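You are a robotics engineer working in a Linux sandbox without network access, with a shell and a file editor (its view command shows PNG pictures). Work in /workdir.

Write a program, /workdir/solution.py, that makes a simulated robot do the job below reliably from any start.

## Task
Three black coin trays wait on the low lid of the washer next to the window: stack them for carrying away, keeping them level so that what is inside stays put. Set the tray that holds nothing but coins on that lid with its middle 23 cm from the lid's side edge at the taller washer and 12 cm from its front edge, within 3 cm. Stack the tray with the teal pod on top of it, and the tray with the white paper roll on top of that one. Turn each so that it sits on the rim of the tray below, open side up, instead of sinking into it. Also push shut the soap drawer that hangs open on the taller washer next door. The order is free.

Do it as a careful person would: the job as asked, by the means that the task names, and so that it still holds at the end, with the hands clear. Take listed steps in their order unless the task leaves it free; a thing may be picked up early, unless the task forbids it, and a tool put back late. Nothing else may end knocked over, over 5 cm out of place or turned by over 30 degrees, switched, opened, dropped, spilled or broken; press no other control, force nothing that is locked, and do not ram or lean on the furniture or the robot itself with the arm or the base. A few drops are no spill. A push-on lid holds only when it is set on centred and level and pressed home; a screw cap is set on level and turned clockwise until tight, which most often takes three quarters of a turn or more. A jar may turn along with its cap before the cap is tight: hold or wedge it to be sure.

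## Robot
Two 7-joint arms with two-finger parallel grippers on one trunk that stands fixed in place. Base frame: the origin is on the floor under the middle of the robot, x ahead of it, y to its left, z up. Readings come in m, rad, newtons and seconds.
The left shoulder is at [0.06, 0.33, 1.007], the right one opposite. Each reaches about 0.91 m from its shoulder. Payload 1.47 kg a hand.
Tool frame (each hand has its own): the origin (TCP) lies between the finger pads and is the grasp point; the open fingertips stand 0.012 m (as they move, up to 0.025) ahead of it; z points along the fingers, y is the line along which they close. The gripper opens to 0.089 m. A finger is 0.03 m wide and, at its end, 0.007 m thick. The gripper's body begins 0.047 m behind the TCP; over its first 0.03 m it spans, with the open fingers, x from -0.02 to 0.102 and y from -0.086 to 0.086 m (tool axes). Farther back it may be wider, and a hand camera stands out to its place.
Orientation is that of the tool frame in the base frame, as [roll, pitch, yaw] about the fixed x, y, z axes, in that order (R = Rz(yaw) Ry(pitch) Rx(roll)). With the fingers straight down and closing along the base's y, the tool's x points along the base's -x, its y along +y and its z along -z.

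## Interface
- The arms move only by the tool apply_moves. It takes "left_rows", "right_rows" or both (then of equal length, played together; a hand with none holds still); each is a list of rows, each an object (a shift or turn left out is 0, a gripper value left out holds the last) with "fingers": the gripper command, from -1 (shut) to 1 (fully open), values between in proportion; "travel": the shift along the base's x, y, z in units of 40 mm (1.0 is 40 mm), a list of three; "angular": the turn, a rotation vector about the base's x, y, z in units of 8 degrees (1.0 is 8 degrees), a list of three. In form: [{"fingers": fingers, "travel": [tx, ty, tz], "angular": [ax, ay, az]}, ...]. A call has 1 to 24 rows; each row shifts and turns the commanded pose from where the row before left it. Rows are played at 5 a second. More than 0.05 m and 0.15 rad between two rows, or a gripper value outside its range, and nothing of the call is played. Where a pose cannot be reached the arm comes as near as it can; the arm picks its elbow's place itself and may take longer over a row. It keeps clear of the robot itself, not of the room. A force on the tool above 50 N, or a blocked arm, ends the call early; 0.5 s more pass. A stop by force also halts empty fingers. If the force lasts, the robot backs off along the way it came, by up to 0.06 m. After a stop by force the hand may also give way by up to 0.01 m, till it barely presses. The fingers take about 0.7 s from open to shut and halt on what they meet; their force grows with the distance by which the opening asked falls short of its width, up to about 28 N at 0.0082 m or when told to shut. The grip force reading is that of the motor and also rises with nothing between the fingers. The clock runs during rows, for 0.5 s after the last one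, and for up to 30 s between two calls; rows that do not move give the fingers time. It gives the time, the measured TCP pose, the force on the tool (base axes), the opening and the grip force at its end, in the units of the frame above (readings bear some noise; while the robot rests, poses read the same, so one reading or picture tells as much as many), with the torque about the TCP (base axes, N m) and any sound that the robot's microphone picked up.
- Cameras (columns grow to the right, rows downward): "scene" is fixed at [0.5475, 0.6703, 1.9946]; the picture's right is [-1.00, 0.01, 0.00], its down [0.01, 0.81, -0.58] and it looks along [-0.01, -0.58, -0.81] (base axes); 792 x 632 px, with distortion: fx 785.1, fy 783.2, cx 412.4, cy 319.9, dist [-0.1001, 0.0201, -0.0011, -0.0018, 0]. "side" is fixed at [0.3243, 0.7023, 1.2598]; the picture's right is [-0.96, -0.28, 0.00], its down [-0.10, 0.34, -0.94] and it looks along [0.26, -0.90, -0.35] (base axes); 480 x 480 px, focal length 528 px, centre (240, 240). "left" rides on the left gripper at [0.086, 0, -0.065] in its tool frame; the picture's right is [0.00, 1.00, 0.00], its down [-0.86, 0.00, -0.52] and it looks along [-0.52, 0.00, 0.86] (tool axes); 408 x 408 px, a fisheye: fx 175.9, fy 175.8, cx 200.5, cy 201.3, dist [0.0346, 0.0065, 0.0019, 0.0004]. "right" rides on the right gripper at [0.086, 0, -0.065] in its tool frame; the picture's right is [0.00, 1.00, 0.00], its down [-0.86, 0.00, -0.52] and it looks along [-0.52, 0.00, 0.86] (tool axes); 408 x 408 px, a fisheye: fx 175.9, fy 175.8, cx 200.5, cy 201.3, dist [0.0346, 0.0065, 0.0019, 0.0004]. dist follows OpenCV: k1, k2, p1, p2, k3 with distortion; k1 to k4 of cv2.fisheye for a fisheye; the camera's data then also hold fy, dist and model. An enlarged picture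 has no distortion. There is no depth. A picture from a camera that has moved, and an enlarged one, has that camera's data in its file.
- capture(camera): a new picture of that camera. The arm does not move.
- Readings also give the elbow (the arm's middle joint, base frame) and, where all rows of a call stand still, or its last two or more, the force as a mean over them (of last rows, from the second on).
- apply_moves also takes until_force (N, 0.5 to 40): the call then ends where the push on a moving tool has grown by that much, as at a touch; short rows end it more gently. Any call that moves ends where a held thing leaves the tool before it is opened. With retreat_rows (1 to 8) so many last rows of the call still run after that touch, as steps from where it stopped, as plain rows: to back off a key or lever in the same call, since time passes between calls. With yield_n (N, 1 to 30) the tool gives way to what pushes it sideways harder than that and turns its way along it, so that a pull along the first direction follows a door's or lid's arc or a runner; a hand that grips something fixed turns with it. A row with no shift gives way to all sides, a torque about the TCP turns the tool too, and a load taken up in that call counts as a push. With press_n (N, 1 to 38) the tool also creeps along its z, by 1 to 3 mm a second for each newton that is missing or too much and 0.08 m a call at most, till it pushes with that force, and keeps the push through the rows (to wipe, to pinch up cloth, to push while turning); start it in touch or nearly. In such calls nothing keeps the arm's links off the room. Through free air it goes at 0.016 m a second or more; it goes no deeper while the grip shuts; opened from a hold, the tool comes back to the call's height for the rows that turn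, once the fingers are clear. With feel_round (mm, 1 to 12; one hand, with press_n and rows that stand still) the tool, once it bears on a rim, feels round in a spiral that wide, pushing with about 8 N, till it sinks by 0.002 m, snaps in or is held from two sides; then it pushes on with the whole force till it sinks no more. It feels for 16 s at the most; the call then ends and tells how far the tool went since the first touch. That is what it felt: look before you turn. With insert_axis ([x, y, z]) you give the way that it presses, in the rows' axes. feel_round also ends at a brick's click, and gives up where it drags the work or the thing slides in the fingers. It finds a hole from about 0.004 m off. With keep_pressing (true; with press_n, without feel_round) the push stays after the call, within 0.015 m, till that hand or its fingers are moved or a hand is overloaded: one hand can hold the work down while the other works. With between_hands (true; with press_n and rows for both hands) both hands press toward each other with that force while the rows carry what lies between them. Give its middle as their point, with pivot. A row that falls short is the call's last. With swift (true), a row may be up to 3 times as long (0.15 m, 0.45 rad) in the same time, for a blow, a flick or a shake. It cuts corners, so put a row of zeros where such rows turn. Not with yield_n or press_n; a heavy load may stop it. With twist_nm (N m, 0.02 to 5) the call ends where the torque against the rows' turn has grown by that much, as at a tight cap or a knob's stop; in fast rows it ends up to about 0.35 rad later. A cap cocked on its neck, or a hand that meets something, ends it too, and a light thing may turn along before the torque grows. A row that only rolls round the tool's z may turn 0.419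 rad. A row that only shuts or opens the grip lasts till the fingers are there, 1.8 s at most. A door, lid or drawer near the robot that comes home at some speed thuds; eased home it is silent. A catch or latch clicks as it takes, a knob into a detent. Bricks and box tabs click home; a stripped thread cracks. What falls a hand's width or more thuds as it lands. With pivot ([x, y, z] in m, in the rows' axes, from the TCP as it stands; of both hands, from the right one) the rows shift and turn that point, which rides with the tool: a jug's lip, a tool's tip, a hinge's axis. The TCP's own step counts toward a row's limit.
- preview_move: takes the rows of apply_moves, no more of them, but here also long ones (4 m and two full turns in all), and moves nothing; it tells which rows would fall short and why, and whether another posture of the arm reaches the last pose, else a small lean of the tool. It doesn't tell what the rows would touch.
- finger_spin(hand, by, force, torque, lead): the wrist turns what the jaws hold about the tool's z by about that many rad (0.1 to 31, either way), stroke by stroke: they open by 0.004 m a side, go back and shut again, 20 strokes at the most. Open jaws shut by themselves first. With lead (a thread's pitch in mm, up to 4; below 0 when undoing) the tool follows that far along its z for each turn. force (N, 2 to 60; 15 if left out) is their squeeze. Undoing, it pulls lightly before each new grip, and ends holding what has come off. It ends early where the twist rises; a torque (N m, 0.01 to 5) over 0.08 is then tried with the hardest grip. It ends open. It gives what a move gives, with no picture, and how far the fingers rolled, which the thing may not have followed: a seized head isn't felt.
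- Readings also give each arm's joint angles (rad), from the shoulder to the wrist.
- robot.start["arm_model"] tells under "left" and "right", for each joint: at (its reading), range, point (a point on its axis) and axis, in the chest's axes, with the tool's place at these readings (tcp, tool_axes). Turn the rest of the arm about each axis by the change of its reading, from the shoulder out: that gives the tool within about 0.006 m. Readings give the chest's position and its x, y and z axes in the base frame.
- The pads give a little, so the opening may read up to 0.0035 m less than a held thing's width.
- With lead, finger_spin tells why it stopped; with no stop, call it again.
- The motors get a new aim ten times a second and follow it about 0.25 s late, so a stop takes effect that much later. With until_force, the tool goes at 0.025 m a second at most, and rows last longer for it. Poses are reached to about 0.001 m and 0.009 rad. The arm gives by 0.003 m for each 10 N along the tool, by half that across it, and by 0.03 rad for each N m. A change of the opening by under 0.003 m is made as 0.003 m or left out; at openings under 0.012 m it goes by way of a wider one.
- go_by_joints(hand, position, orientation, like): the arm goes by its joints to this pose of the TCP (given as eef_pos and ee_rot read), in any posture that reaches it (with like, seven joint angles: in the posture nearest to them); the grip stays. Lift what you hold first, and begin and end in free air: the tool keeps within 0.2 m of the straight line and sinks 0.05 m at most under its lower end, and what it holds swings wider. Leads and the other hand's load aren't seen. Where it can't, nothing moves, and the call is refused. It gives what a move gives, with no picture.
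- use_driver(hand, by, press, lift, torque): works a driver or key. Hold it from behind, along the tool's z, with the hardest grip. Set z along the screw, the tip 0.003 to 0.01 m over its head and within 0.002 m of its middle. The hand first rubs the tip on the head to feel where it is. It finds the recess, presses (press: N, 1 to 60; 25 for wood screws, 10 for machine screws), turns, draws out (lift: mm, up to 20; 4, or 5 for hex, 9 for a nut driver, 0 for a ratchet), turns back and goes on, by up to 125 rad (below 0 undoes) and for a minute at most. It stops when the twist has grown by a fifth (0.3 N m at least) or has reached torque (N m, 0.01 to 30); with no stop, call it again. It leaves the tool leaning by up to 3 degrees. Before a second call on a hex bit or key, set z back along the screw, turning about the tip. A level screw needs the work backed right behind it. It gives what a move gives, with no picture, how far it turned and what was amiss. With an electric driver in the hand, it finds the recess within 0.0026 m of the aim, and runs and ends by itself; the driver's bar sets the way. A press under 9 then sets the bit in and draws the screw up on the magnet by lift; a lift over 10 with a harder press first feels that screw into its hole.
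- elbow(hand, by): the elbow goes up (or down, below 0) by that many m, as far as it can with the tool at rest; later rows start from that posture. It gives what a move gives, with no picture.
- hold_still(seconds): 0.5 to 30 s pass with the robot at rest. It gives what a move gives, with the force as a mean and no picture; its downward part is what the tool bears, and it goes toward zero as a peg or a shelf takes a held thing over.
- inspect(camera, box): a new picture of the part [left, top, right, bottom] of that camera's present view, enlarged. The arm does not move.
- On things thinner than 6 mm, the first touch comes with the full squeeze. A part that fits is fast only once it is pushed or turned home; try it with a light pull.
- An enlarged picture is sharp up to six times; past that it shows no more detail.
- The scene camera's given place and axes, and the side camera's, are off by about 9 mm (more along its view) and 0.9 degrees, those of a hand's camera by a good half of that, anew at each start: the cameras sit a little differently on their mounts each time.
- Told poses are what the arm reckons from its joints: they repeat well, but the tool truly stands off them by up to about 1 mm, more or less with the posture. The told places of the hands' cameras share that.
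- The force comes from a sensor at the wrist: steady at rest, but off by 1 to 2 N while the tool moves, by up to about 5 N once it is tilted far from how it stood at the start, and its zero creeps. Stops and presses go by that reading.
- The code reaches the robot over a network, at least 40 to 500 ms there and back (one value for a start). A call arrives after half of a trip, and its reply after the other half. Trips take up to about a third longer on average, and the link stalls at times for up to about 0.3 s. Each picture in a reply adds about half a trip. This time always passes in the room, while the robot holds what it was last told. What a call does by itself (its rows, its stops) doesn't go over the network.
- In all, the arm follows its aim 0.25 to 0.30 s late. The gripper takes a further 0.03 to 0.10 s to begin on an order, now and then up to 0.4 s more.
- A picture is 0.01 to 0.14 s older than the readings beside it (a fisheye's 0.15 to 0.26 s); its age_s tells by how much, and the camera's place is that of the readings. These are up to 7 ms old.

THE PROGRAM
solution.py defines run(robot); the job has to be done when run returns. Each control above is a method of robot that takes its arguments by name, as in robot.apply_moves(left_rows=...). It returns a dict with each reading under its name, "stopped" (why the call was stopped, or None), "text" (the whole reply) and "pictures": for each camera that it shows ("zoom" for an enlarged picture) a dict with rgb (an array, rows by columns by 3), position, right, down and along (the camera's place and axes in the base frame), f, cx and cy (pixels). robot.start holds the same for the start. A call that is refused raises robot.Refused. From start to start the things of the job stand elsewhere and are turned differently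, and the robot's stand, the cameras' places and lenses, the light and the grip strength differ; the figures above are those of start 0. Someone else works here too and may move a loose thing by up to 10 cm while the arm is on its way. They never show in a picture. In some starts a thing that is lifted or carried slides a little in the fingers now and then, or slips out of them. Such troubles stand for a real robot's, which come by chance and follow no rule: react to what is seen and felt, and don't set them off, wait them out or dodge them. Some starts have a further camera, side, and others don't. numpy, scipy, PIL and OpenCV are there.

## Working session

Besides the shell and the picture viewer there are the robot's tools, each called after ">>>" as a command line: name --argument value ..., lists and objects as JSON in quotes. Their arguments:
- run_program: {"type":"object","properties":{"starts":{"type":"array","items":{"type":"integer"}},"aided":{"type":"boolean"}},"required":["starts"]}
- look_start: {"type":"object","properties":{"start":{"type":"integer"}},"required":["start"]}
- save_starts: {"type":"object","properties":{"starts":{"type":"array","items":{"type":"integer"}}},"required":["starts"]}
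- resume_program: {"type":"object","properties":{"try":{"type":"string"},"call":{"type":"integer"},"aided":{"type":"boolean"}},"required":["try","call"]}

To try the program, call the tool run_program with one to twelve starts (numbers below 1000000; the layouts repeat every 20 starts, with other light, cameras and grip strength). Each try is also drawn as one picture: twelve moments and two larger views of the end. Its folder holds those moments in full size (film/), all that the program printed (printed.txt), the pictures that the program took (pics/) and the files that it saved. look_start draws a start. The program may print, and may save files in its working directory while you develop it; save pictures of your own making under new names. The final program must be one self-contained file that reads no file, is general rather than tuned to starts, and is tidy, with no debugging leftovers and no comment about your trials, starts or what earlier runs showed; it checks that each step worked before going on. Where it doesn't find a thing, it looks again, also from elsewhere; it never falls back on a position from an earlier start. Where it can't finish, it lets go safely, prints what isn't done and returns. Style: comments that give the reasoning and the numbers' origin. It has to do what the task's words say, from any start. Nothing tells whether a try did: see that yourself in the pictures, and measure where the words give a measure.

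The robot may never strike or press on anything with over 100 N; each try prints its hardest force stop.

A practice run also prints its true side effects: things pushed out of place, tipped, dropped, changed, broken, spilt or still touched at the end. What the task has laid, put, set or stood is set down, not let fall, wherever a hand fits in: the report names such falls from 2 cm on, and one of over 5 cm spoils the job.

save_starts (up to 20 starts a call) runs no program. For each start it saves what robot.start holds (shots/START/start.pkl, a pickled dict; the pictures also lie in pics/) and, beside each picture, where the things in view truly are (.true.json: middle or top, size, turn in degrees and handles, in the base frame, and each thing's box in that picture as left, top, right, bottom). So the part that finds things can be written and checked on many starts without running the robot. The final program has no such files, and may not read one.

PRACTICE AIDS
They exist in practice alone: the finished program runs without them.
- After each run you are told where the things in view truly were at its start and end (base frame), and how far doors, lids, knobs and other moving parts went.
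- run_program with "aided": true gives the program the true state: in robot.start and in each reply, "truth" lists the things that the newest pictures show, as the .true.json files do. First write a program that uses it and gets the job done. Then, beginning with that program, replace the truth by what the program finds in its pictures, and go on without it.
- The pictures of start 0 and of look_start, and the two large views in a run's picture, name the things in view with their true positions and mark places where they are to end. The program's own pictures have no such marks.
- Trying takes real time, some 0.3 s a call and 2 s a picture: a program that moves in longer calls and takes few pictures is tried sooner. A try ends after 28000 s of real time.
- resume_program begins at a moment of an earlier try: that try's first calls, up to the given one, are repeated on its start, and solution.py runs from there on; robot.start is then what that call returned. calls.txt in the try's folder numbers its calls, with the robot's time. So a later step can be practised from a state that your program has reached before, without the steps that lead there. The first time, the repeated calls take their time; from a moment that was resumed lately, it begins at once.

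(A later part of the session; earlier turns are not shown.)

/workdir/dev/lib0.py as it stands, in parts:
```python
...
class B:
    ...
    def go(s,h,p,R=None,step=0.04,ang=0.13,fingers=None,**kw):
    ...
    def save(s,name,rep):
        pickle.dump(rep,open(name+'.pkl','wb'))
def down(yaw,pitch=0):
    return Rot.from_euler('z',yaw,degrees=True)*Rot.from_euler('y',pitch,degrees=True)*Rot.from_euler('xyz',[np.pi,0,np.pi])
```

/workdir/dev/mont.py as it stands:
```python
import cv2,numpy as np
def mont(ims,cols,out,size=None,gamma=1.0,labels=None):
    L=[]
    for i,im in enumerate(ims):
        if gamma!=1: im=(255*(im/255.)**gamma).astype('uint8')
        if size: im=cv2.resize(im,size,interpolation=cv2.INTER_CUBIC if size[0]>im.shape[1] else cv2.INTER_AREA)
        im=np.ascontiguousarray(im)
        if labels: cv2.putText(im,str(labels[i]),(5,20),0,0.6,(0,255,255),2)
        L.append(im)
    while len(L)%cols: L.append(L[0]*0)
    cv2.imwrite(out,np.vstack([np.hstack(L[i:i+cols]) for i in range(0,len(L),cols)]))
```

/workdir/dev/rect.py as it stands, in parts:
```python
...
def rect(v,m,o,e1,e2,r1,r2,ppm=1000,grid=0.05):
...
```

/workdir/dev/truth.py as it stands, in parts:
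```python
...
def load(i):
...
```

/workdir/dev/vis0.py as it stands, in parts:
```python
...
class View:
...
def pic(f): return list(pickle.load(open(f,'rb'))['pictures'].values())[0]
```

View /workdir/dev/m1.png

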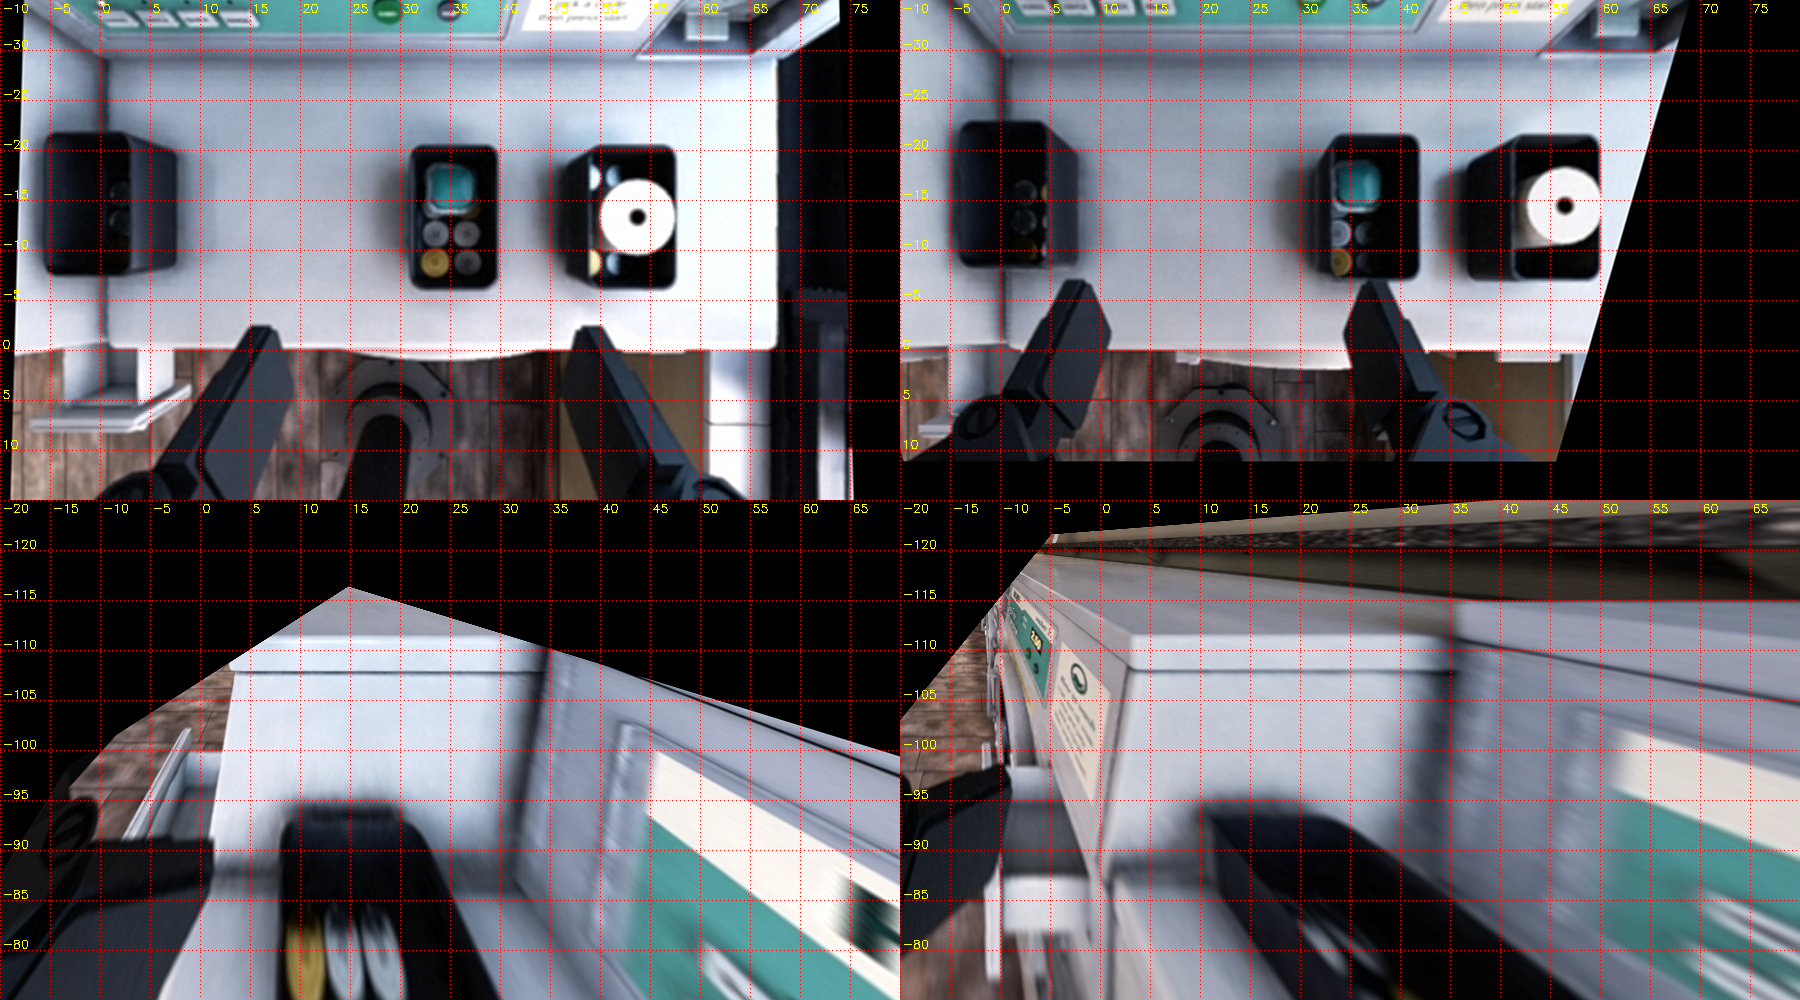

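```bash
cd /workdir; cat > dev/rect2.py <<'E'
import sys; sys.path.insert(0,'dev')
from rect import *
d='runs/004_start1/'; m=np.load('dev/m1.npy')
V={n:View(pic(d+n+'.pkl')) for n in ['v1_z0','v5_z0','v6_z0','v7_z0','v8_z0','v1','v8','v7']}
s=pickle.load(open('shots/1/start.pkl','rb')); L=View(s['pictures']['left'])
def P(v,x0,z0,r1,r2,m=m): return rect(v,m,[0.55+x0-0.162*z0,0.18,0],[0,-1,0],[-0.162,0,-1],r1,r2)
ims=[P(V['v5_z0'],0.29,0.905,(-0.1,0.8),(-1.25,-0.85)),P(V['v8_z0'],0.29,0.905,(-0.1,0.8),(-1.25,-0.85)),
 rect(V['v6_z0'],m,[0.55,0.177,0],[1,0,0],[0,0,-1],(-0.2,0.7),(-1.25,-0.85)),rect(V['v7_z0'],m,[0.55,0.177,0],[1,0,0],[0,0,-1],(-0.2,0.7),(-1.25,-0.85)),
 P(L,0.010,0.934,(-0.75,0.15),(-1.15,-0.75),np.zeros(6)),P(V['v7_z0'],0.010,0.934,(-0.75,0.15),(-1.15,-0.75)),
 rect(V['v8'],m,[0.555,0.18,0],[0,-1,0],[0,0,-1],(-0.2,0.7),(-0.95,-0.55)),
 rect(View(s['pictures']['right']),np.zeros(6),[0.555,0.18,0],[0,-1,0],[0,0,-1],(-0.2,0.7),(-0.95,-0.55))]
mont([i[:400,:900] for i in ims],2,'dev/m1.png')
E
python3 dev/rect2.py
```

```text
(no output)
```

View /workdir/dev/m1.png

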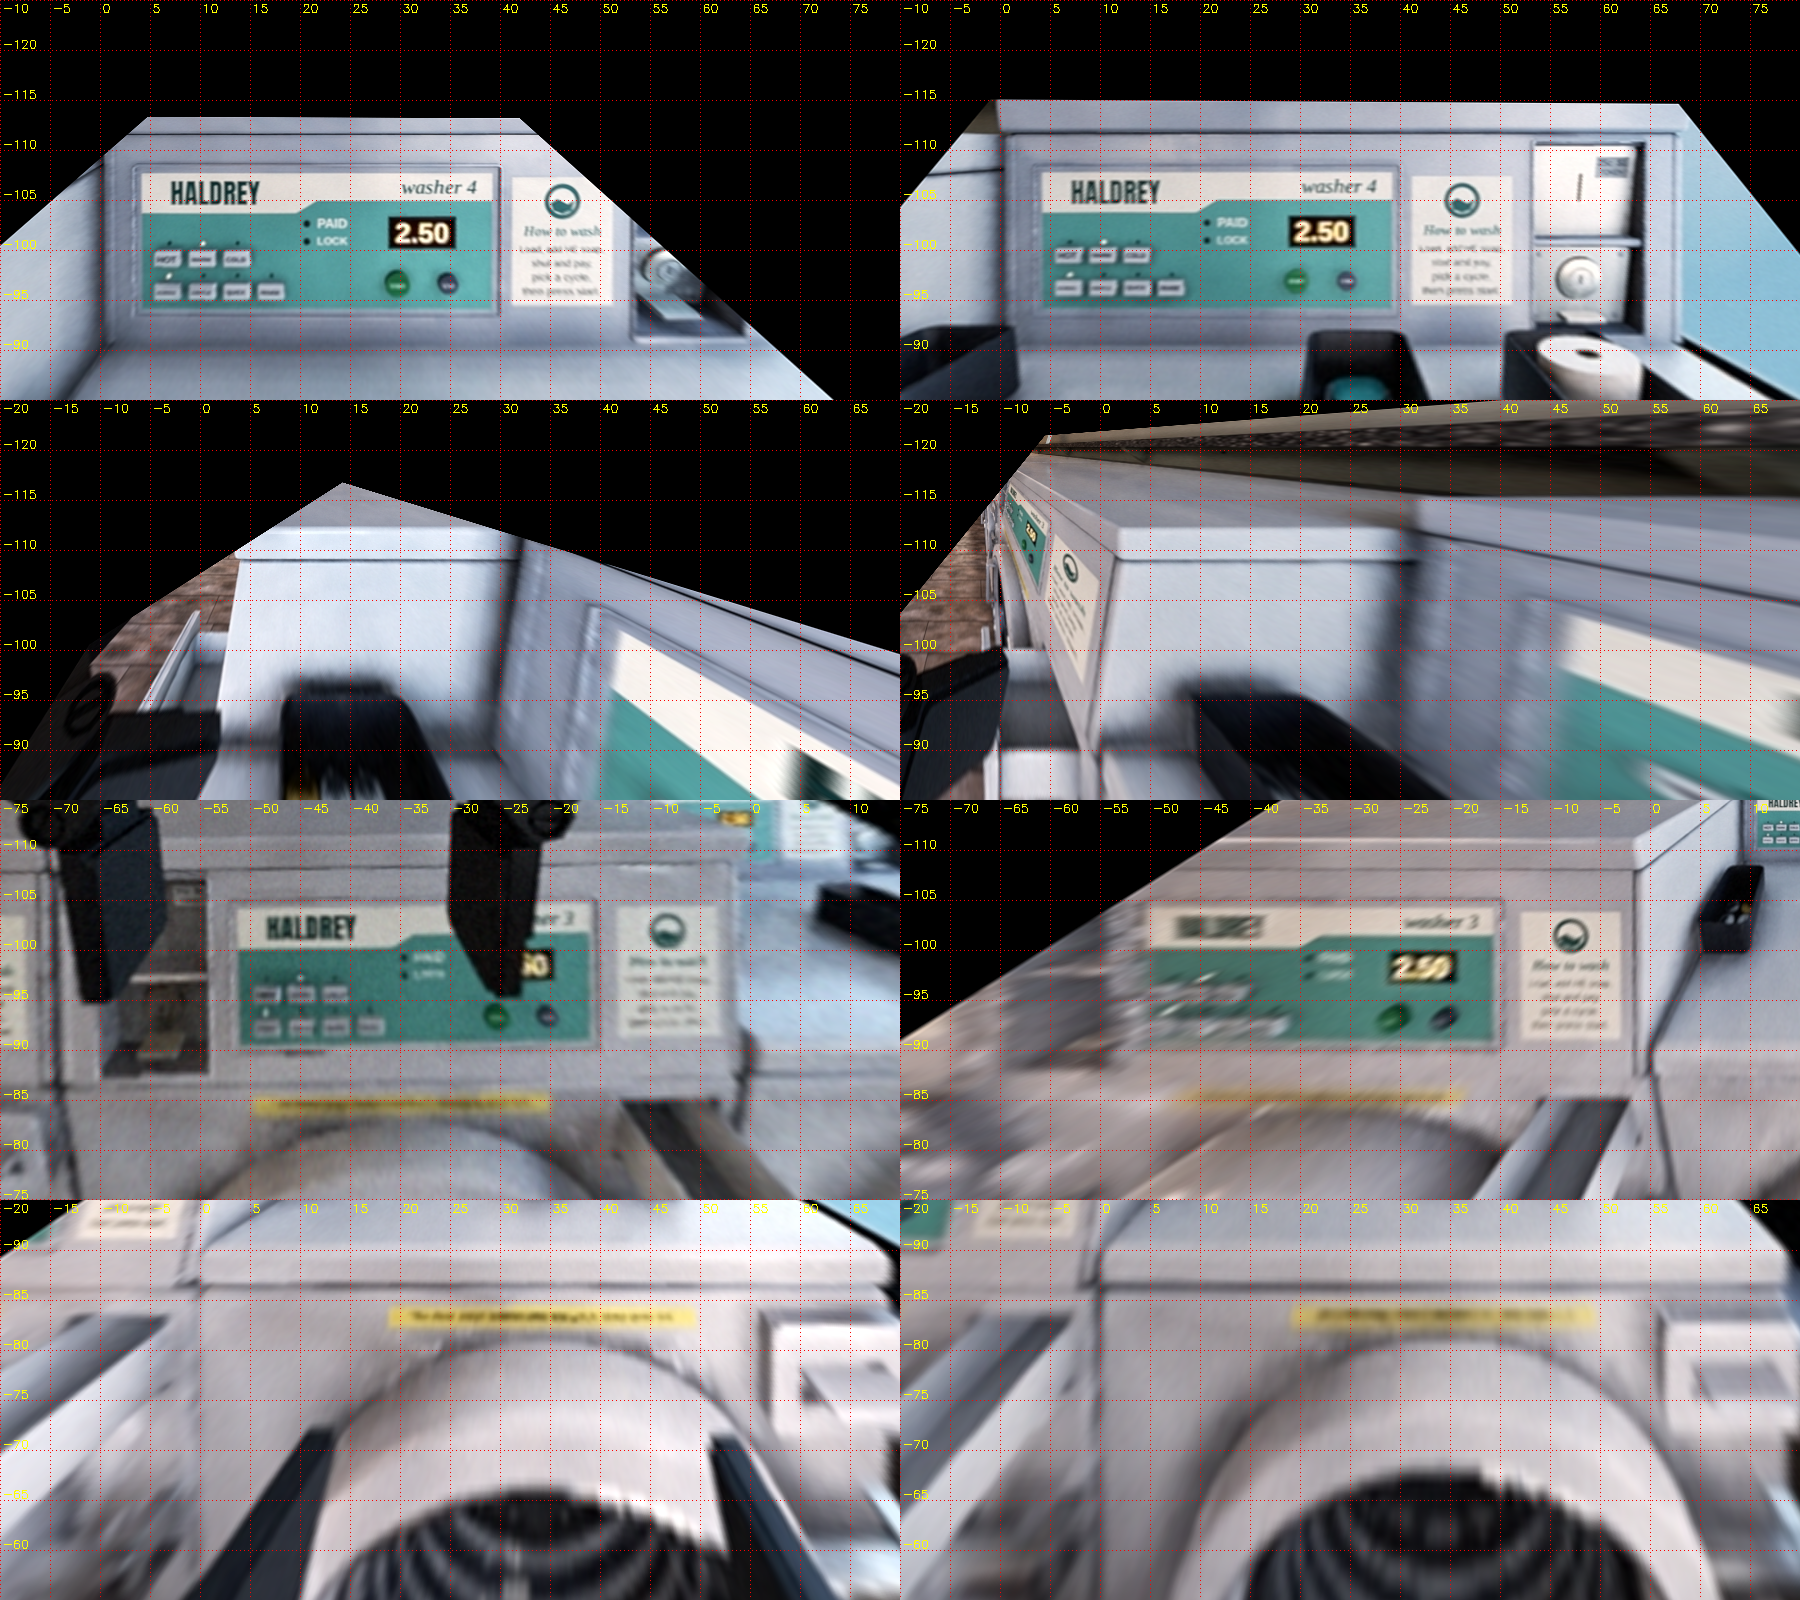

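```bash
cd /workdir; cat >> dev/lib0.py <<'E'
def flip(yaw,pitch,roll=0):
    return Rot.from_euler('z',yaw,degrees=True)*Rot.from_euler('y',-pitch,degrees=True)*Rot.from_euler('x',roll,degrees=True)*Rot.from_euler('x',np.pi)
E
cat dev/lib0.py > solution.py; cat >> solution.py <<'E'
def run(robot):
    b=B(robot)
    def shot(name,h='right',boxes=([70,50,330,310],)):
        r=robot.capture(camera=h); b.save(name,r)
        for i,bx in enumerate(boxes):
            r=robot.inspect(camera=h,box=bx); b.save(name+'_z%d'%i,r)
        b.save(name+'_state',b.last)
    r=robot.preview_move(right_rows=[{'travel':[5,0,0]},{'travel':[5,0,0]},{'travel':[-5,0,0],'angular':[0,0,-11]}]); print(r)
    r=robot.preview_move(right_rows=[{'travel':[2,0,0]},{'travel':[-1,0,0],'angular':[0,0,-11]}]); print(r)
    b.go('right',[0.42,-0.2,1.2],down(-90))
    b.go('right',[0.40,-0.15,1.10],flip(0,0))
    b.go('left',[0.38,0.45,1.2],flip(90,0))
    b.go('left',[0.38,0.22,1.2],flip(90,-59))
    box=([120,90,280,250],)
    for k,f in enumerate([1,-1]):
        b.last=robot.apply_moves(right_rows=[{'fingers':f}]*3)
        shot('g%d'%k,'left',box)
    b.go('right',[0.40,-0.15,1.10],flip(90,0))
    for k,f in enumerate([1,0.7,-0.4,-1]):
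        b.last=robot.apply_moves(right_rows=[{'fingers':f}]*3)
        shot('h%d'%k,'left',box)
    b.go('right',[0.40,-0.15,1.10],flip(0,0))
    b.go('right',[0.40,-0.15,1.10],flip(-90,0)); shot('i0','left',box)
    b.go('left',[0.38,0.30,1.2],flip(90,0))
    b.go('left',[0.33,0.30,1.1],flip(0,30))
    b.go('left',[0.33,0.257,0.9],flip(0,60)); shot('d0','left')
    b.go('left',[0.36,0.257,0.82],flip(0,70)); shot('d1','left'); print(b.last['text'])
E
```

```text
(no output)
```

>>> run_program --starts '[1]' --aided true

```text
start 1: the program ran to its end; ended at 50 s after 37 calls; force stops 0; side effects: none; picture: runs/005_start1/film.png
truly, at the start (base frame, m): washer 1 coin tray middle [0.691, 0.139, 0.933], turned -90.0 degrees; washer 4 lid top [0.69, -0.161, 0.905], turned -90.0 degrees; washer 2 coin tray middle [0.68, -0.17, 0.933], turned -90.0 degrees; washer 3 coin tray middle [0.68, -0.32, 0.933], turned -90.0 degrees; washer 3 soap drawer middle [0.506, 0.257, 0.794], slid to 0.1 (shut 0.0, open 0.15); washer 3 cold key middle [0.561, 0.594, 0.959], slid to -0.0 (shut 0.0, open 0.003); washer 3 warm key middle [0.561, 0.628, 0.959], slid to -0.0 (shut 0.0, open 0.003); washer 3 hot key middle [0.561, 0.662, 0.959], slid to -0.0 (shut 0.0, open 0.003); washer 3 quick key middle [0.556, 0.594, 0.927], slid to -0.0 (shut 0.0, open 0.003); washer 3 gentle key middle [0.556, 0.628, 0.927], slid to -0.0 (shut 0.0, open 0.003); washer 3 rinse key middle [0.556, 0.56, 0.927], slid to -0.0 (shut 0.0, open 0.003); washer 3 normal key middle [0.556, 0.662, 0.927], slid to -0.0 (shut 0.0, open 0.003); washer 3 start key middle [0.557, 0.435, 0.934], slid to -0.0 (shut 0.0, open 0.003); washer 3 vault lock middle [0.59, 0.775, 0.93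], turned to 0.0 degrees (shut 0.0, open 90.0); dollar coin middle [0.638, -0.154, 0.91], turned 17.0 degrees; quarter middle [0.638, -0.186, 0.91], turned -57.0 degrees
truly, at the end (base frame, m): washer 1 coin tray middle [0.691, 0.139, 0.933], turned -90.0 degrees; washer 4 lid top [0.69, -0.161, 0.905], turned -90.0 degrees; washer 2 coin tray middle [0.68, -0.17, 0.933], turned -90.0 degrees; washer 3 coin tray middle [0.68, -0.32, 0.933], turned -90.0 degrees; washer 3 soap drawer middle [0.506, 0.257, 0.794], slid to 0.1 (shut 0.0, open 0.15); washer 3 stop key middle [0.557, 0.385, 0.934], slid to -0.0 (shut 0.0, open 0.003); washer 3 start key middle [0.557, 0.435, 0.934], slid to -0.0 (shut 0.0, open 0.003); dollar coin middle [0.638, -0.154, 0.91], turned 17.0 degrees; quarter middle [0.638, -0.186, 0.91], turned -57.0 degrees; quarter middle [0.666, -0.155, 0.91], turned 172.0 degrees; quarter middle [0.666, -0.185, 0.91], turned -70.0 degrees; dollar coin middle [0.638, -0.304, 0.91], turned -5.0 degrees; dollar coin middle [0.649, 0.154, 0.91], turned -108.0 degrees; quarter middle [0.694, -0.154, 0.91], turned 147.0 degrees; dollar coin middle [0.694, -0.186, 0.91], turned -36.0 degrees; quarter middle [0.638, -0.336, 0.91], turned 120.0 degrees
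truly, parts that move: washer 3 soap drawer slides from 0 (shut) to 150 (open) mm: 100 at the start, 100 to 100 on the way, 100 at the end; washer 3 cold key slides from 0 (shut) to 3 (open) mm: -0 at the start, -0 to -0 on the way, -0 at the end; washer 3 warm key slides from 0 (shut) to 3 (open) mm: -0 at the start, -0 to -0 on the way, -0 at the end; washer 3 hot key slides from 0 (shut) to 3 (open) mm: -0 at the start, -0 to -0 on the way, -0 at the end; washer 3 quick key slides from 0 (shut) to 3 (open) mm: -0 at the start, -0 to -0 on the way, -0 at the end; washer 3 gentle key slides from 0 (shut) to 3 (open) mm: -0 at the start, -0 to -0 on the way, -0 at the end; washer 3 rinse key slides from 0 (shut) to 3 (open) mm: -0 at the start, -0 to -0 on the way, -0 at the end; washer 3 normal key slides from 0 (shut) to 3 (open) mm: -0 at the start, -0 to -0 on the way, -0 at the end
0.638, -0.154, 0.91], 'size': [0.026, 0.026, 0.002], 'yaw': 17.0, 'tilt': 0, 'foot_top_z': [0.909, 0.911]}, {'name': 'washer 3 vault lock', 'centre': [0.59, 0.775, 0.93], 'moves': 'turns', 'axis': [1.0, 0.0, 0.0], 'pivot': [0.577, 0.775, 0.93], 'now': 0.0, 'shut_open': [0.0, 90.0]}, {'name': 'quarter', 'centre': [0.638, -0.186, 0.91], 'size': [0.024, 0.024, 0.002], 'yaw': -57.0, 'tilt': 0, 'foot_top_z': [0.909, 0.911]}], 'pictures': {}}
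go right [ 0.42 -0.2   1.2 ] -> [ 0.4202 -0.1996  1.201 ] rot err 0.0052 None [-0.3, -0.1, -0.2] t 3.8 []
go right [ 0.4  -0.15  1.1 ] -> [ 0.3993 -0.1513  1.0989] rot err 0.0099 None [-0.3, -0.2, 0.2] t 7.2 []
go left [0.38 0.45 1.2 ] -> [0.38   0.45   1.2001] rot err 0.0064 None [-0.1, 0.1, 0.0] t 10.6 []
go left [0.38 0.22 1.2 ] -> [0.3796 0.2201 1.2001] rot err 0.0058 None [0.5, 2.2, 1.2] t 13.0 []
go right [ 0.4  -0.15  1.1 ] -> [ 0.399  -0.1501  1.1007] rot err 0.0071 None [0.1, -0.1, 0.0] t 21.6 []
go right [ 0.4  -0.15  1.1 ] -> [ 0.4001 -0.1501  1.1004] rot err 0.0039 None [-0.1, -0.2, 0.2] t 35.0 []
go right [ 0.4  -0.15  1.1 ] -> [ 0.3999 -0.1492  1.1003] rot err 0.003 None [0.0, -0.1, 0.0] t 38.4 []
go left [0.38 0.3  1.2 ] -> [0.3801 0.3005 1.2006] rot err 0.0009 None [0.1, -0.1, 0.2] t 41.6 []
go left [0.33 0.3  1.1 ] -> [0.3301 0.2996 1.0998] rot err 0.0039 None [-0.6, 0.5, -1.2] t 45.0 []
go left [0.33  0.257 0.9  ] -> [0.3299 0.2749 0.9842] rot err 0.2232 None [-0.3, 0.9, -2.5] t 47.4 []
go left [0.36  0.257 0.82 ] -> [0.3307 0.2749 0.9815] rot err 0.3867 None [-0.2, 0.8, -2.5] t 49.2 []
time: 49.2
left_eef_pos: [0.3307, 0.2749, 0.9815]
left_ee_rot: [3.138, -0.835, 0.003]
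left_wrist_force: [-0.2, 0.8, -2.5]
left_torque: [-0.08, -0.29, -0.1]
left_gripper_width: 0.0888
left_finger_force: 0.0
left_joint angles: [1.354, -2.019, -0.574, 3.161, -1.391, 1.716, 1.119]
left_elbow: [0.027, 0.613, 0.9199]
left hand out of reach, approached as far as the arm can: row 1 (row 1: joint 2, 4 at its end (1 is at the shoulder); short by 0.03 m and 0.07 rad)
right_eef_pos: [0.4, -0.1491, 1.1003]
right_ee_rot: [3.141, -0.004, -1.567]
right_wrist_force: [-0.1, 0.0, 0.2]
right_torque: [-0.01, -0.02, 0.01]
right_gripper_width: 0.0
right_finger_force: 20.5
right_joint angles: [0.415, -0.309, 0.063, 1.972, 0.016, 1.478, 2.04]
right_elbow: [0.023, -0.343, 1.302]
left joints allow a turn about the tool's z of: [4.189, -1.92]
chest position: [-0.0001, 0.0, 1.0071]
chest axes: [[1.0, -0.0001, 0.0], [0.0001, 1.0, 0.0], [0.0, 0.0, 1.0]]
```

```bash
cd /workdir; head -c 1500 runs/005_start1/printed.txt | cut -c1-700; grep -o "'text': [^}]*'truth'" runs/005_start1/printed.txt | cut -c1-900; cat > dev/rect3.py <<'E'
import sys; sys.path.insert(0,'dev')
from rect import *
d='runs/005_start1/'
ims=[];lab=[]
for n in ['g0','g1','h0','h1','h2','h3','i0']:
    v=View(pic(d+n+'_z0.pkl')); st=pickle.load(open(d+n+'_state.pkl','rb'))
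    p=np.array(st['right_eef_pos']); R=Rot.from_euler('xyz',st['right_ee_rot']).as_matrix()
    im=rect(v,np.zeros(6),p,R[:,0] if n[0]=='g' else R[:,1],R[:,2],(-0.12,0.12),(-0.26,0.04),2000,0.02)
    ims.append((255*(im/255.)**0.6).astype('uint8')); lab.append(n)
mont(ims,4,'dev/m1.png')
E
python3 dev/rect3.py
```

```text
{'stopped': None, 'text': 'right hand would fall short: row 2, 3 (row 2: the arm is stretched; short by 0.162 m and 0.0 rad; another posture of the arm reaches the last pose)', 'right hand would fall short': 'row 2, 3 (row 2: the arm is stretched; short by 0.162 m and 0.0 rad; another posture of the arm reaches the last pose)', 'truth': [{'name': 'washer 1 coin tray', 'centre': [0.691, 0.139, 0.933], 'size': [0.076, 0.124, 0.056], 'yaw': -90.0, 'tilt': 0, 'foot_top_z': [0.905, 0.961]}, {'name': 'washer 4 lid', 'top': [0.69, -0.161, 0.905], 'size': [0.6, 0.24], 'yaw': -90.0}, {'name': 'washer 2 coin tray', 'centre': [0.68, -0.17, 0.933], 'size': [0.076, 0.124, 0.056], 'yaw': -90.0, 'tilt': 0,
'text': 'right hand would fall short: row 2, 3 (row 2: the arm is stretched; short by 0.162 m and 0.0 rad; another posture of the arm reaches the last pose)', 'right hand would fall short': 'row 2, 3 (row 2: the arm is stretched; short by 0.162 m and 0.0 rad; another posture of the arm reaches the last pose)', 'truth'
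'text': 'every row is in reach', 'every row is in reach': '', 'truth'
```

View /workdir/dev/m1.png

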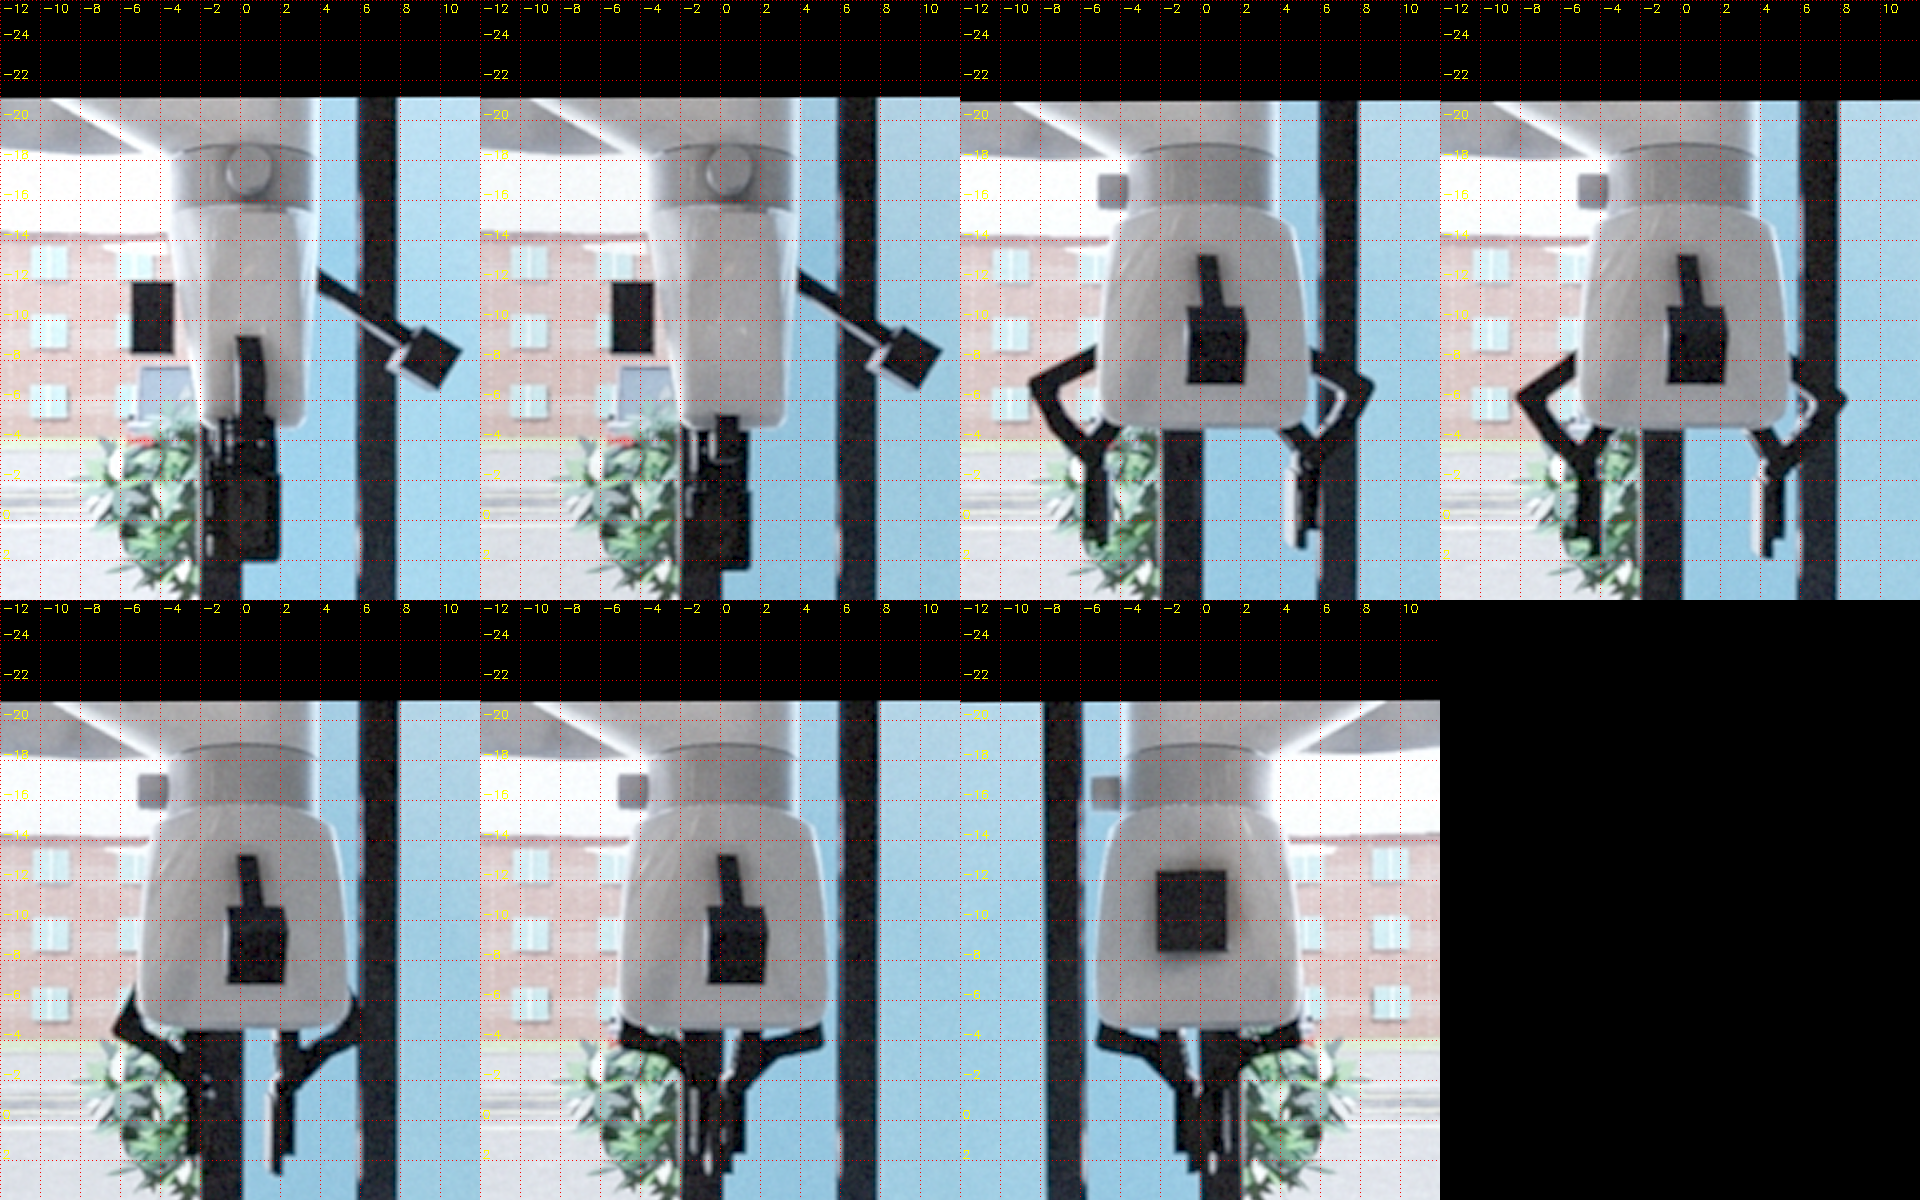

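```bash
cd /workdir; cat > dev/p_geom.py <<'E'
import itertools

import cv2
import numpy as np
from scipy.ndimage import map_coordinates
from scipy.optimize import least_squares
from scipy.spatial import ConvexHull
from scipy.spatial.transform import Rotation

HANDS = ("right", "left")
UP = np.array([0.0, 0.0, 1.0])
DEG = np.pi / 180

# ---------------------------------------------------------------------------
# Shapes (m), measured in rectified pictures. The washer frame has its origin
# on the floor under the low lid's front corner at the taller washer; x points
# into the washer and y toward the taller one. Where that frame lies is found
# anew in each run.
# ---------------------------------------------------------------------------
LID_Z, LID_DEPTH, LID_WIDTH = 0.905, 0.29, 0.68
GOAL = np.array([0.12, -0.23, LID_Z])  # from the task's words

FURNITURE = np.array([  # boxes as (low corner, high corner)
    [[0.000, -LID_WIDTH, 0.0], [0.8, 0.000, LID_Z]],  # low washer
    [[0.285, -LID_WIDTH, 0.0], [0.8, 0.000, 1.155]],  # its console with the keys
    [[-0.070, -0.600, 0.0], [0.0, -0.080, 0.820]],    # its door
    [[0.000, 0.008, 0.0], [0.8, 2.000, 1.120]],       # the taller washers
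    [[-0.070, 0.120, 0.0], [0.0, 2.000, 0.720]],      # their doors, widest part
    [[-0.070, 0.190, 0.0], [0.0, 2.000, 0.830]],      # their doors, top part
    [[-2.000, -1.500, 0.0], [0.8, -0.720, 2.500]],    # the window
])
DRAWER_SWEEP = np.array([[-0.18, 0.005, 0.73], [0.0, 0.15, 0.86]])  # all it can fill

TRAY_HALF = np.array([0.062, 0.038])  # outer half length and half width at the rim
TRAY_H, TRAY_WALL, TRAY_TAPER = 0.056, 0.003, 3 * DEG
ORDER = ("coins", "pod", "roll")  # bottom to top
# What a finger inside a tray has to keep off, as a box in the tray's frame:
# coins and pod may lie anywhere on the floor, the roll stands near the middle.
CONTENTS = {"coins": np.array([[-0.06, -0.036, 0], [0.06, 0.036, 0.010]]),
            "pod": np.array([[-0.06, -0.036, 0], [0.06, 0.036, 0.026]]),
            "roll": np.array([[-0.032, -0.030, 0], [0.032, 0.030, 0.063]])}
TRAY_BOX = np.array([[*-TRAY_HALF, 0], [*TRAY_HALF, TRAY_H]])

FULL_OPEN = 0.089


class CannotFinish(Exception):
    """A step can't be done, or can't be done safely."""


class Frame:
    """A rigid placement: origin p and axes R (columns) in its parent frame."""

    def __init__(self, p, R):
        self.p, self.R = np.asarray(p, float), np.asarray(R, float)

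    @staticmethod
    def level(p, yaw):
        c, s = np.cos(yaw), np.sin(yaw)
        return Frame(p, [[c, -s, 0], [s, c, 0], [0, 0, 1]])

    @property
    def yaw(self):
        return np.arctan2(self.R[1, 0], self.R[0, 0])

    @property
    def tilt(self):
        return np.arccos(np.clip(self.R[2, 2], -1, 1))

    def out(self, points):
        return np.asarray(points) @ self.R.T + self.p

    def into(self, points):
        return (np.asarray(points) - self.p) @ self.R

    def inverse(self):
        return Frame(-self.p @ self.R, self.R.T)

    def __matmul__(self, other):
        return Frame(self.out(other.p), self.R @ other.R)

    def shifted(self, by):
        return Frame(self.p + by, self.R)

    def nudged(self, d):
        """Moved by d[:3] and turned by the rotation vector d[3:], in its own axes."""
        return self @ Frame(d[:3], cv2.Rodrigues(np.asarray(d[3:], float))[0])


def wrap(angle, period=2 * np.pi):
    return (angle + period / 2) % period - period / 2


def tool_pose(p, yaw, lean, roll=0.0):
    """The tool pointing down, leaning toward the heading yaw, its camera on the
    far side. There the camera looks straight down at a lean of 31 degrees, and
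    the last joint is near the middle of its range."""
    return Frame(p, Rotation.from_euler("ZXYX"[:3], [yaw, roll, -lean]).as_matrix()
                 @ np.diag([1.0, -1.0, -1.0]))


def box_distance(points, box):
    """Signed distance of each point from an axis-aligned box."""
    d = np.maximum(box[0] - points, points - box[1])
    return np.linalg.norm(np.maximum(d, 0), axis=-1) + np.minimum(d.max(-1), 0)


def box_points(low, high, step=0.02):
    """Points over the surface of a box."""
    axes = [np.linspace(a, b, int(np.ceil(abs(b - a) / step)) + 1) for a, b in zip(low, high)]
    grid = np.array(list(itertools.product(*axes)))
    return grid[((grid == low) | (grid == high)).any(1)]


def hand_parts(opening):
    """The hand as convex parts in the tool frame: (fingers, everything else).
    Measured in one hand's pictures of the other. The linkage brings the tips
    forward and the knuckles inward as it shuts."""
    at = [0.0, 0.026, 0.076, FULL_OPEN]
    tip = np.interp(opening, at, [0.025, 0.025, 0.017, 0.013])
    knuckle = [np.interp(opening, at, [0.052, 0.063, 0.082, 0.086]),
               np.interp(opening, at, [-0.036, -0.044, -0.060, -0.068])]
    fingers, rest = [], []
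    for side in (1, -1):
        mirror = np.array([1, side, 1])
        fingers.append(box_points([-0.016, opening / 2, tip - 0.05],
                                  [0.016, opening / 2 + 0.012, tip], 0.013) * mirror)
        link = np.linspace([opening / 2 + 0.012, tip - 0.041], knuckle, 4)
        link = np.vstack([link, [0.05, knuckle[1] - 0.02]])
        rest.append(np.array([[x, y, z] for x in (-0.008, 0.008) for y, z in link]) * mirror)
    body = box_points([-1, -0.052, -0.155], [1, 0.052, -0.047], 0.027)
    body = body[np.isin(np.round(body[:, 0], 6), [-1, 1]) | (abs(body[:, 0]) < 0.014)]
    body[:, 0] *= np.interp(body[:, 2], [-0.155, -0.047], [0.038, 0.025])
    rest += [body,
             box_points([-0.058, -0.018, -0.12], [-0.036, 0.018, -0.083]),    # box on its back
             box_points([0.075, -0.014, -0.098], [0.108, 0.014, -0.062]),     # camera
             box_points([-0.04, -0.053, -0.30], [0.04, 0.053, -0.155], 0.04)]  # flange and wrist
    return fingers, rest
E
cat > dev/p_arm.py <<'E'


# ---------------------------------------------------------------------------
# Moving an arm
# ---------------------------------------------------------------------------
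class Arm:
    """One arm: its readings, its reach and straight moves of its tool."""

    # From the arm model: the sixth joint lies this far behind the TCP and off
    # the tool's axis. Upper arm and forearm stretch to 0.649 m; the span keeps
    # off that end and off the folded elbow.
    WRIST_BACK, WRIST_OFF, SPAN = 0.247, 0.076, (0.22, 0.637)

    def __init__(self, robot, name):
        self.robot, self.name, self.reading = robot, name, robot.start
        model = robot.start["arm_model"][name]
        chest = Frame(robot.start["chest position"], np.array(robot.start["chest axes"]).T)
        self.shoulder = chest.out(model["point"][0])
        self.last_joint_sense = np.sign(np.dot(model["axis"][6], np.array(model["tool_axes"])[2]))

    @property
    def pose(self):
        return Frame(self.reading[self.name + "_eef_pos"],
                     Rotation.from_euler("xyz", self.reading[self.name + "_ee_rot"]).as_matrix())

    @property
    def opening(self):
        return self.reading[self.name + "_gripper_width"]

    @property
    def force(self):
        return np.array(self.reading[self.name + "_wrist_force"])

    def heading_off(self, pose):
        """The tool's heading, counted from the direction away from the shoulder."""
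        away = pose.p - self.shoulder
        return wrap(np.arctan2(pose.R[0, 1], -pose.R[1, 1]) - np.arctan2(away[1], away[0]))

    def span(self, pose):
        """How far the arm has to stretch from its shoulder to its sixth joint."""
        d = pose.into(self.shoulder) + [0, 0, self.WRIST_BACK]
        return np.hypot(np.hypot(d[0], d[1]) - self.WRIST_OFF, d[2])

    def reaches(self, pose):
        return (self.SPAN[0] < self.span(pose) < self.SPAN[1]
                and abs(self.heading_off(pose)) < 135 * DEG)

    @staticmethod
    def between(a, b, fractions):
        turn = Rotation.from_matrix(b.R @ a.R.T).as_rotvec()
        return [Frame(a.p + f * (b.p - a.p), cv2.Rodrigues(f * turn)[0] @ a.R) for f in fractions]

    @staticmethod
    def apart(a, b):
        return np.linalg.norm(b.p - a.p), Rotation.from_matrix(b.R @ a.R.T).magnitude()

    @staticmethod
    def rows(poses):
        """The interface's rows (units of 40 mm and 8 degrees) through these poses."""
        return [{"travel": ((b.p - a.p) / 0.04).tolist(),
                 "angular": (Rotation.from_matrix(b.R @ a.R.T).as_rotvec() / (8 * DEG)).tolist()}
                for a, b in zip(poses, poses[1:])]

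    def play(self, rows, **options):
        """Plays rows; gives the reason if they were stopped early."""
        for first in range(0, len(rows), 24):
            self.reading = self.robot.apply_moves(**{self.name + "_rows": rows[first:first + 24]},
                                                  **options)
            if self.reading["stopped"]:
                return self.reading["stopped"]
        return None

    def would_reach(self, poses):
        reply = self.robot.preview_move(**{self.name + "_rows": self.rows([self.pose] + poses)})
        return "fall short" not in reply["text"]

    def move(self, goal, step=0.04, turn=0.13, **options):
        """A straight move with a soft start and end; step (m) and turn (rad) are the
        most in one row. Two still rows let the lagging arm settle for a picture."""
        far, angle = self.apart(self.pose, goal)
        count = int(np.ceil(max(far / step, angle / turn) + 1.5))
        speeds = np.minimum(np.minimum(np.arange(count) + 1, count - np.arange(count)) / 2, 1)
        poses = self.between(self.pose, goal, np.r_[0, np.cumsum(speeds) / speeds.sum()])
        return self.play(self.rows(poses) + [{}] * 2, **options)

    def feel(self, by, step, force):
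        """Creeps by this shift till the push has grown by force; true if it did."""
        count = int(np.ceil(np.linalg.norm(by) / step))
        return self.play([{"travel": (by / count / 0.04).tolist()}] * count, until_force=force)

    def set_fingers(self, opening):
        self.play([{"fingers": float(np.clip(2 * opening / FULL_OPEN - 1, -1, 1))}] * 3)
E
cat > dev/t1.py <<'E'


def show(tag, robot, arm):
    r = robot.capture(camera="scene")
    out = []
    for t in r.get("truth", []):
        if "tray" in t["name"]: out.append(f"{t['name'][7]}:{t['centre']} y{t['yaw']} t{t['tilt']}")
        if "drawer" in t["name"]: out.append(f"dr {t['now']}")
    rd = arm.reading
    print(tag, round(rd["time"], 1), arm.name, arm.pose.p.round(4), "F", arm.force, "w", arm.opening, rd[arm.name + "_finger_force"], rd["stopped"], [k for k in rd if 'sound' in k or 'reach' in k], " | ".join(out))
    return r


def run(robot):
    import pickle
    T = {t["name"]: t for t in robot.start["truth"]}
    lid = T["washer 4 lid"]; yaw = np.radians(lid["yaw"] + 90)
    W = Frame.level([0, 0, 0], yaw); W.p = np.array([*lid["top"][:2], 0]) + W.R @ [-0.14, 0.341, 0]
    arms = {h: Arm(robot, h) for h in HANDS}
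    for h, a in arms.items():
        q7 = a.reading[h + "_joint angles"][6]
        p = a.pose.p
        half = np.pi / 2 * np.sign(q7 * a.last_joint_sense)
        a.move(tool_pose(p, np.pi + half, 0))
        a.move(tool_pose([0.36, a.shoulder[1] * 1.2, 1.2], 0, 0))
        print(h, a.reading[h + "_joint angles"])
    def tray(k, arm):
        for cam in (arm.name, "scene"):
            for t in robot.capture(camera=cam)["truth"]: T[t["name"]] = t
        t = T[f"washer {k} coin tray"]
        return Frame.level(np.array(t["centre"]) - [0, 0, 0.028], yaw + wrap(np.radians(t["yaw"] + 90) - yaw, np.pi))
    def snap(name, arm):
        r = robot.capture(camera=arm.name); r["state"] = arm.reading; pickle.dump(r, open(name + ".pkl", "wb"))
    for k in (1, 2, 3):
        arm = arms["right"]
        t = tray(k, arm)
        goal = Frame.level(W.out(GOAL) + [0, 0, TRAY_H * (k - 1)], yaw + (np.pi / 2 if k == 2 else 0))
        if k > 1: goal.p[:2] = tray(k - 1, arm).p[:2]
        best = None
        for h in (HANDS if k == 1 else ["right"]):
            for lean in (25, 30, 35, 40, 45):
                g = tool_pose([0, -0.0365, TRAY_H - 0.004], 0, lean * DEG, TRAY_TAPER) if k == 1 else tool_pose([0, 0, TRAY_H - (0.015 if lean <= 35 else 0.008)], 0, lean * DEG)
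                s = max(arms[h].span((x @ g).shifted(UP * 0.02)) for x in (t, goal))
                if s < 0.637 and best is None: best = (h, g, lean, s)
        h, g, lean, s = best; arm = arms[h]; print("plan", k, h, lean, s)
        w = 0.026 if k == 1 else FULL_OPEN
        arm.set_fingers(w)
        pre = (t @ g) @ Frame([0, 0, -0.08], np.eye(3))
        arm.move(tool_pose(W.out([-0.08, min(-0.15, W.into(t.p)[1]), 1.15]), yaw, lean * DEG))
        arm.move(pre); show("pre", robot, arm)
        for _ in range(3):
            t2 = tray(k, arm); moved = np.linalg.norm(t2.p - t.p); t = t2
            if moved < 0.002: break
            print("MOVED", moved); arm.move((t @ g) @ Frame([0, 0, -0.08], np.eye(3)))
        snap(f"pre{k}", arm)
        arm.move(t @ g, step=0.015); show("at", robot, arm); snap(f"at{k}", arm)
        arm.set_fingers(-1); show("grip", robot, arm); snap(f"grip{k}", arm)
        z = goal.p[2] - LID_Z + 0.015
        if arm.move(arm.pose.shifted(UP * z), step=0.015): print(arm.reading["text"])
        show("lift", robot, arm); snap(f"lift{k}", arm)
        if arm.move((goal @ g).shifted(UP * 0.015), step=0.02, turn=0.1): print(arm.reading["text"])
        show("over", robot, arm); snap(f"over{k}", arm)
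        arm.feel(-UP * 0.023, 0.001, 3); show("down", robot, arm)
        if k == 1: print(arm.reading["text"])
        arm.set_fingers(w); show("open", robot, arm); snap(f"open{k}", arm)
        arm.move(arm.pose @ Frame([0, 0, -0.08], np.eye(3)), step=0.02); snap(f"back{k}", arm)
        arm.move(tool_pose(W.out([-0.08, -0.23, 1.16]), yaw, 30 * DEG)); show("away", robot, arm)
        if h == "left" or k == 3: arm.move(tool_pose([0.36, arm.shoulder[1] * 1.2, 1.2], 0, 0))
    if "side" in robot.start["pictures"]:
        pickle.dump(robot.capture(camera="side"), open("side.pkl", "wb"))
    arm = arms["right"]
    arm.move(tool_pose(W.out([-0.12, -0.15, 1.1]), yaw + 30 * DEG, 40 * DEG))
    arm.move(tool_pose(W.out([-0.15, -0.12, 0.9]), yaw + 60 * DEG, 45 * DEG))
    for i in range(2):
        pickle.dump(robot.inspect(camera="right", box=[100, 80, 300, 280]), open(f"dr{i}.pkl", "wb"))
        arm.move(tool_pose(W.out([-0.22, 0.05, 0.9]), yaw + 10 * DEG, 50 * DEG))
    arm.move(tool_pose(W.out([-0.15, -0.1, 1.1]), yaw, 30 * DEG))
E
sed -i 's/"ZXYX"\[:3\]/"ZXY"/' dev/p_geom.py; cat dev/p_geom.py dev/p_arm.py dev/t1.py > solution.py; python3 -c "
import solution as s, numpy as np
print(s.tool_pose([0,0,0],0,0.5,0.05).R.round(3)); f,r=s.hand_parts(0.089); print([len(x) for x in f+r])"
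```

```text
[[ 0.878 -0.     0.479]
 [-0.024 -0.999  0.044]
 [ 0.479 -0.05  -0.876]]
[40, 40, 10, 10, 82, 26, 26, 54]
```

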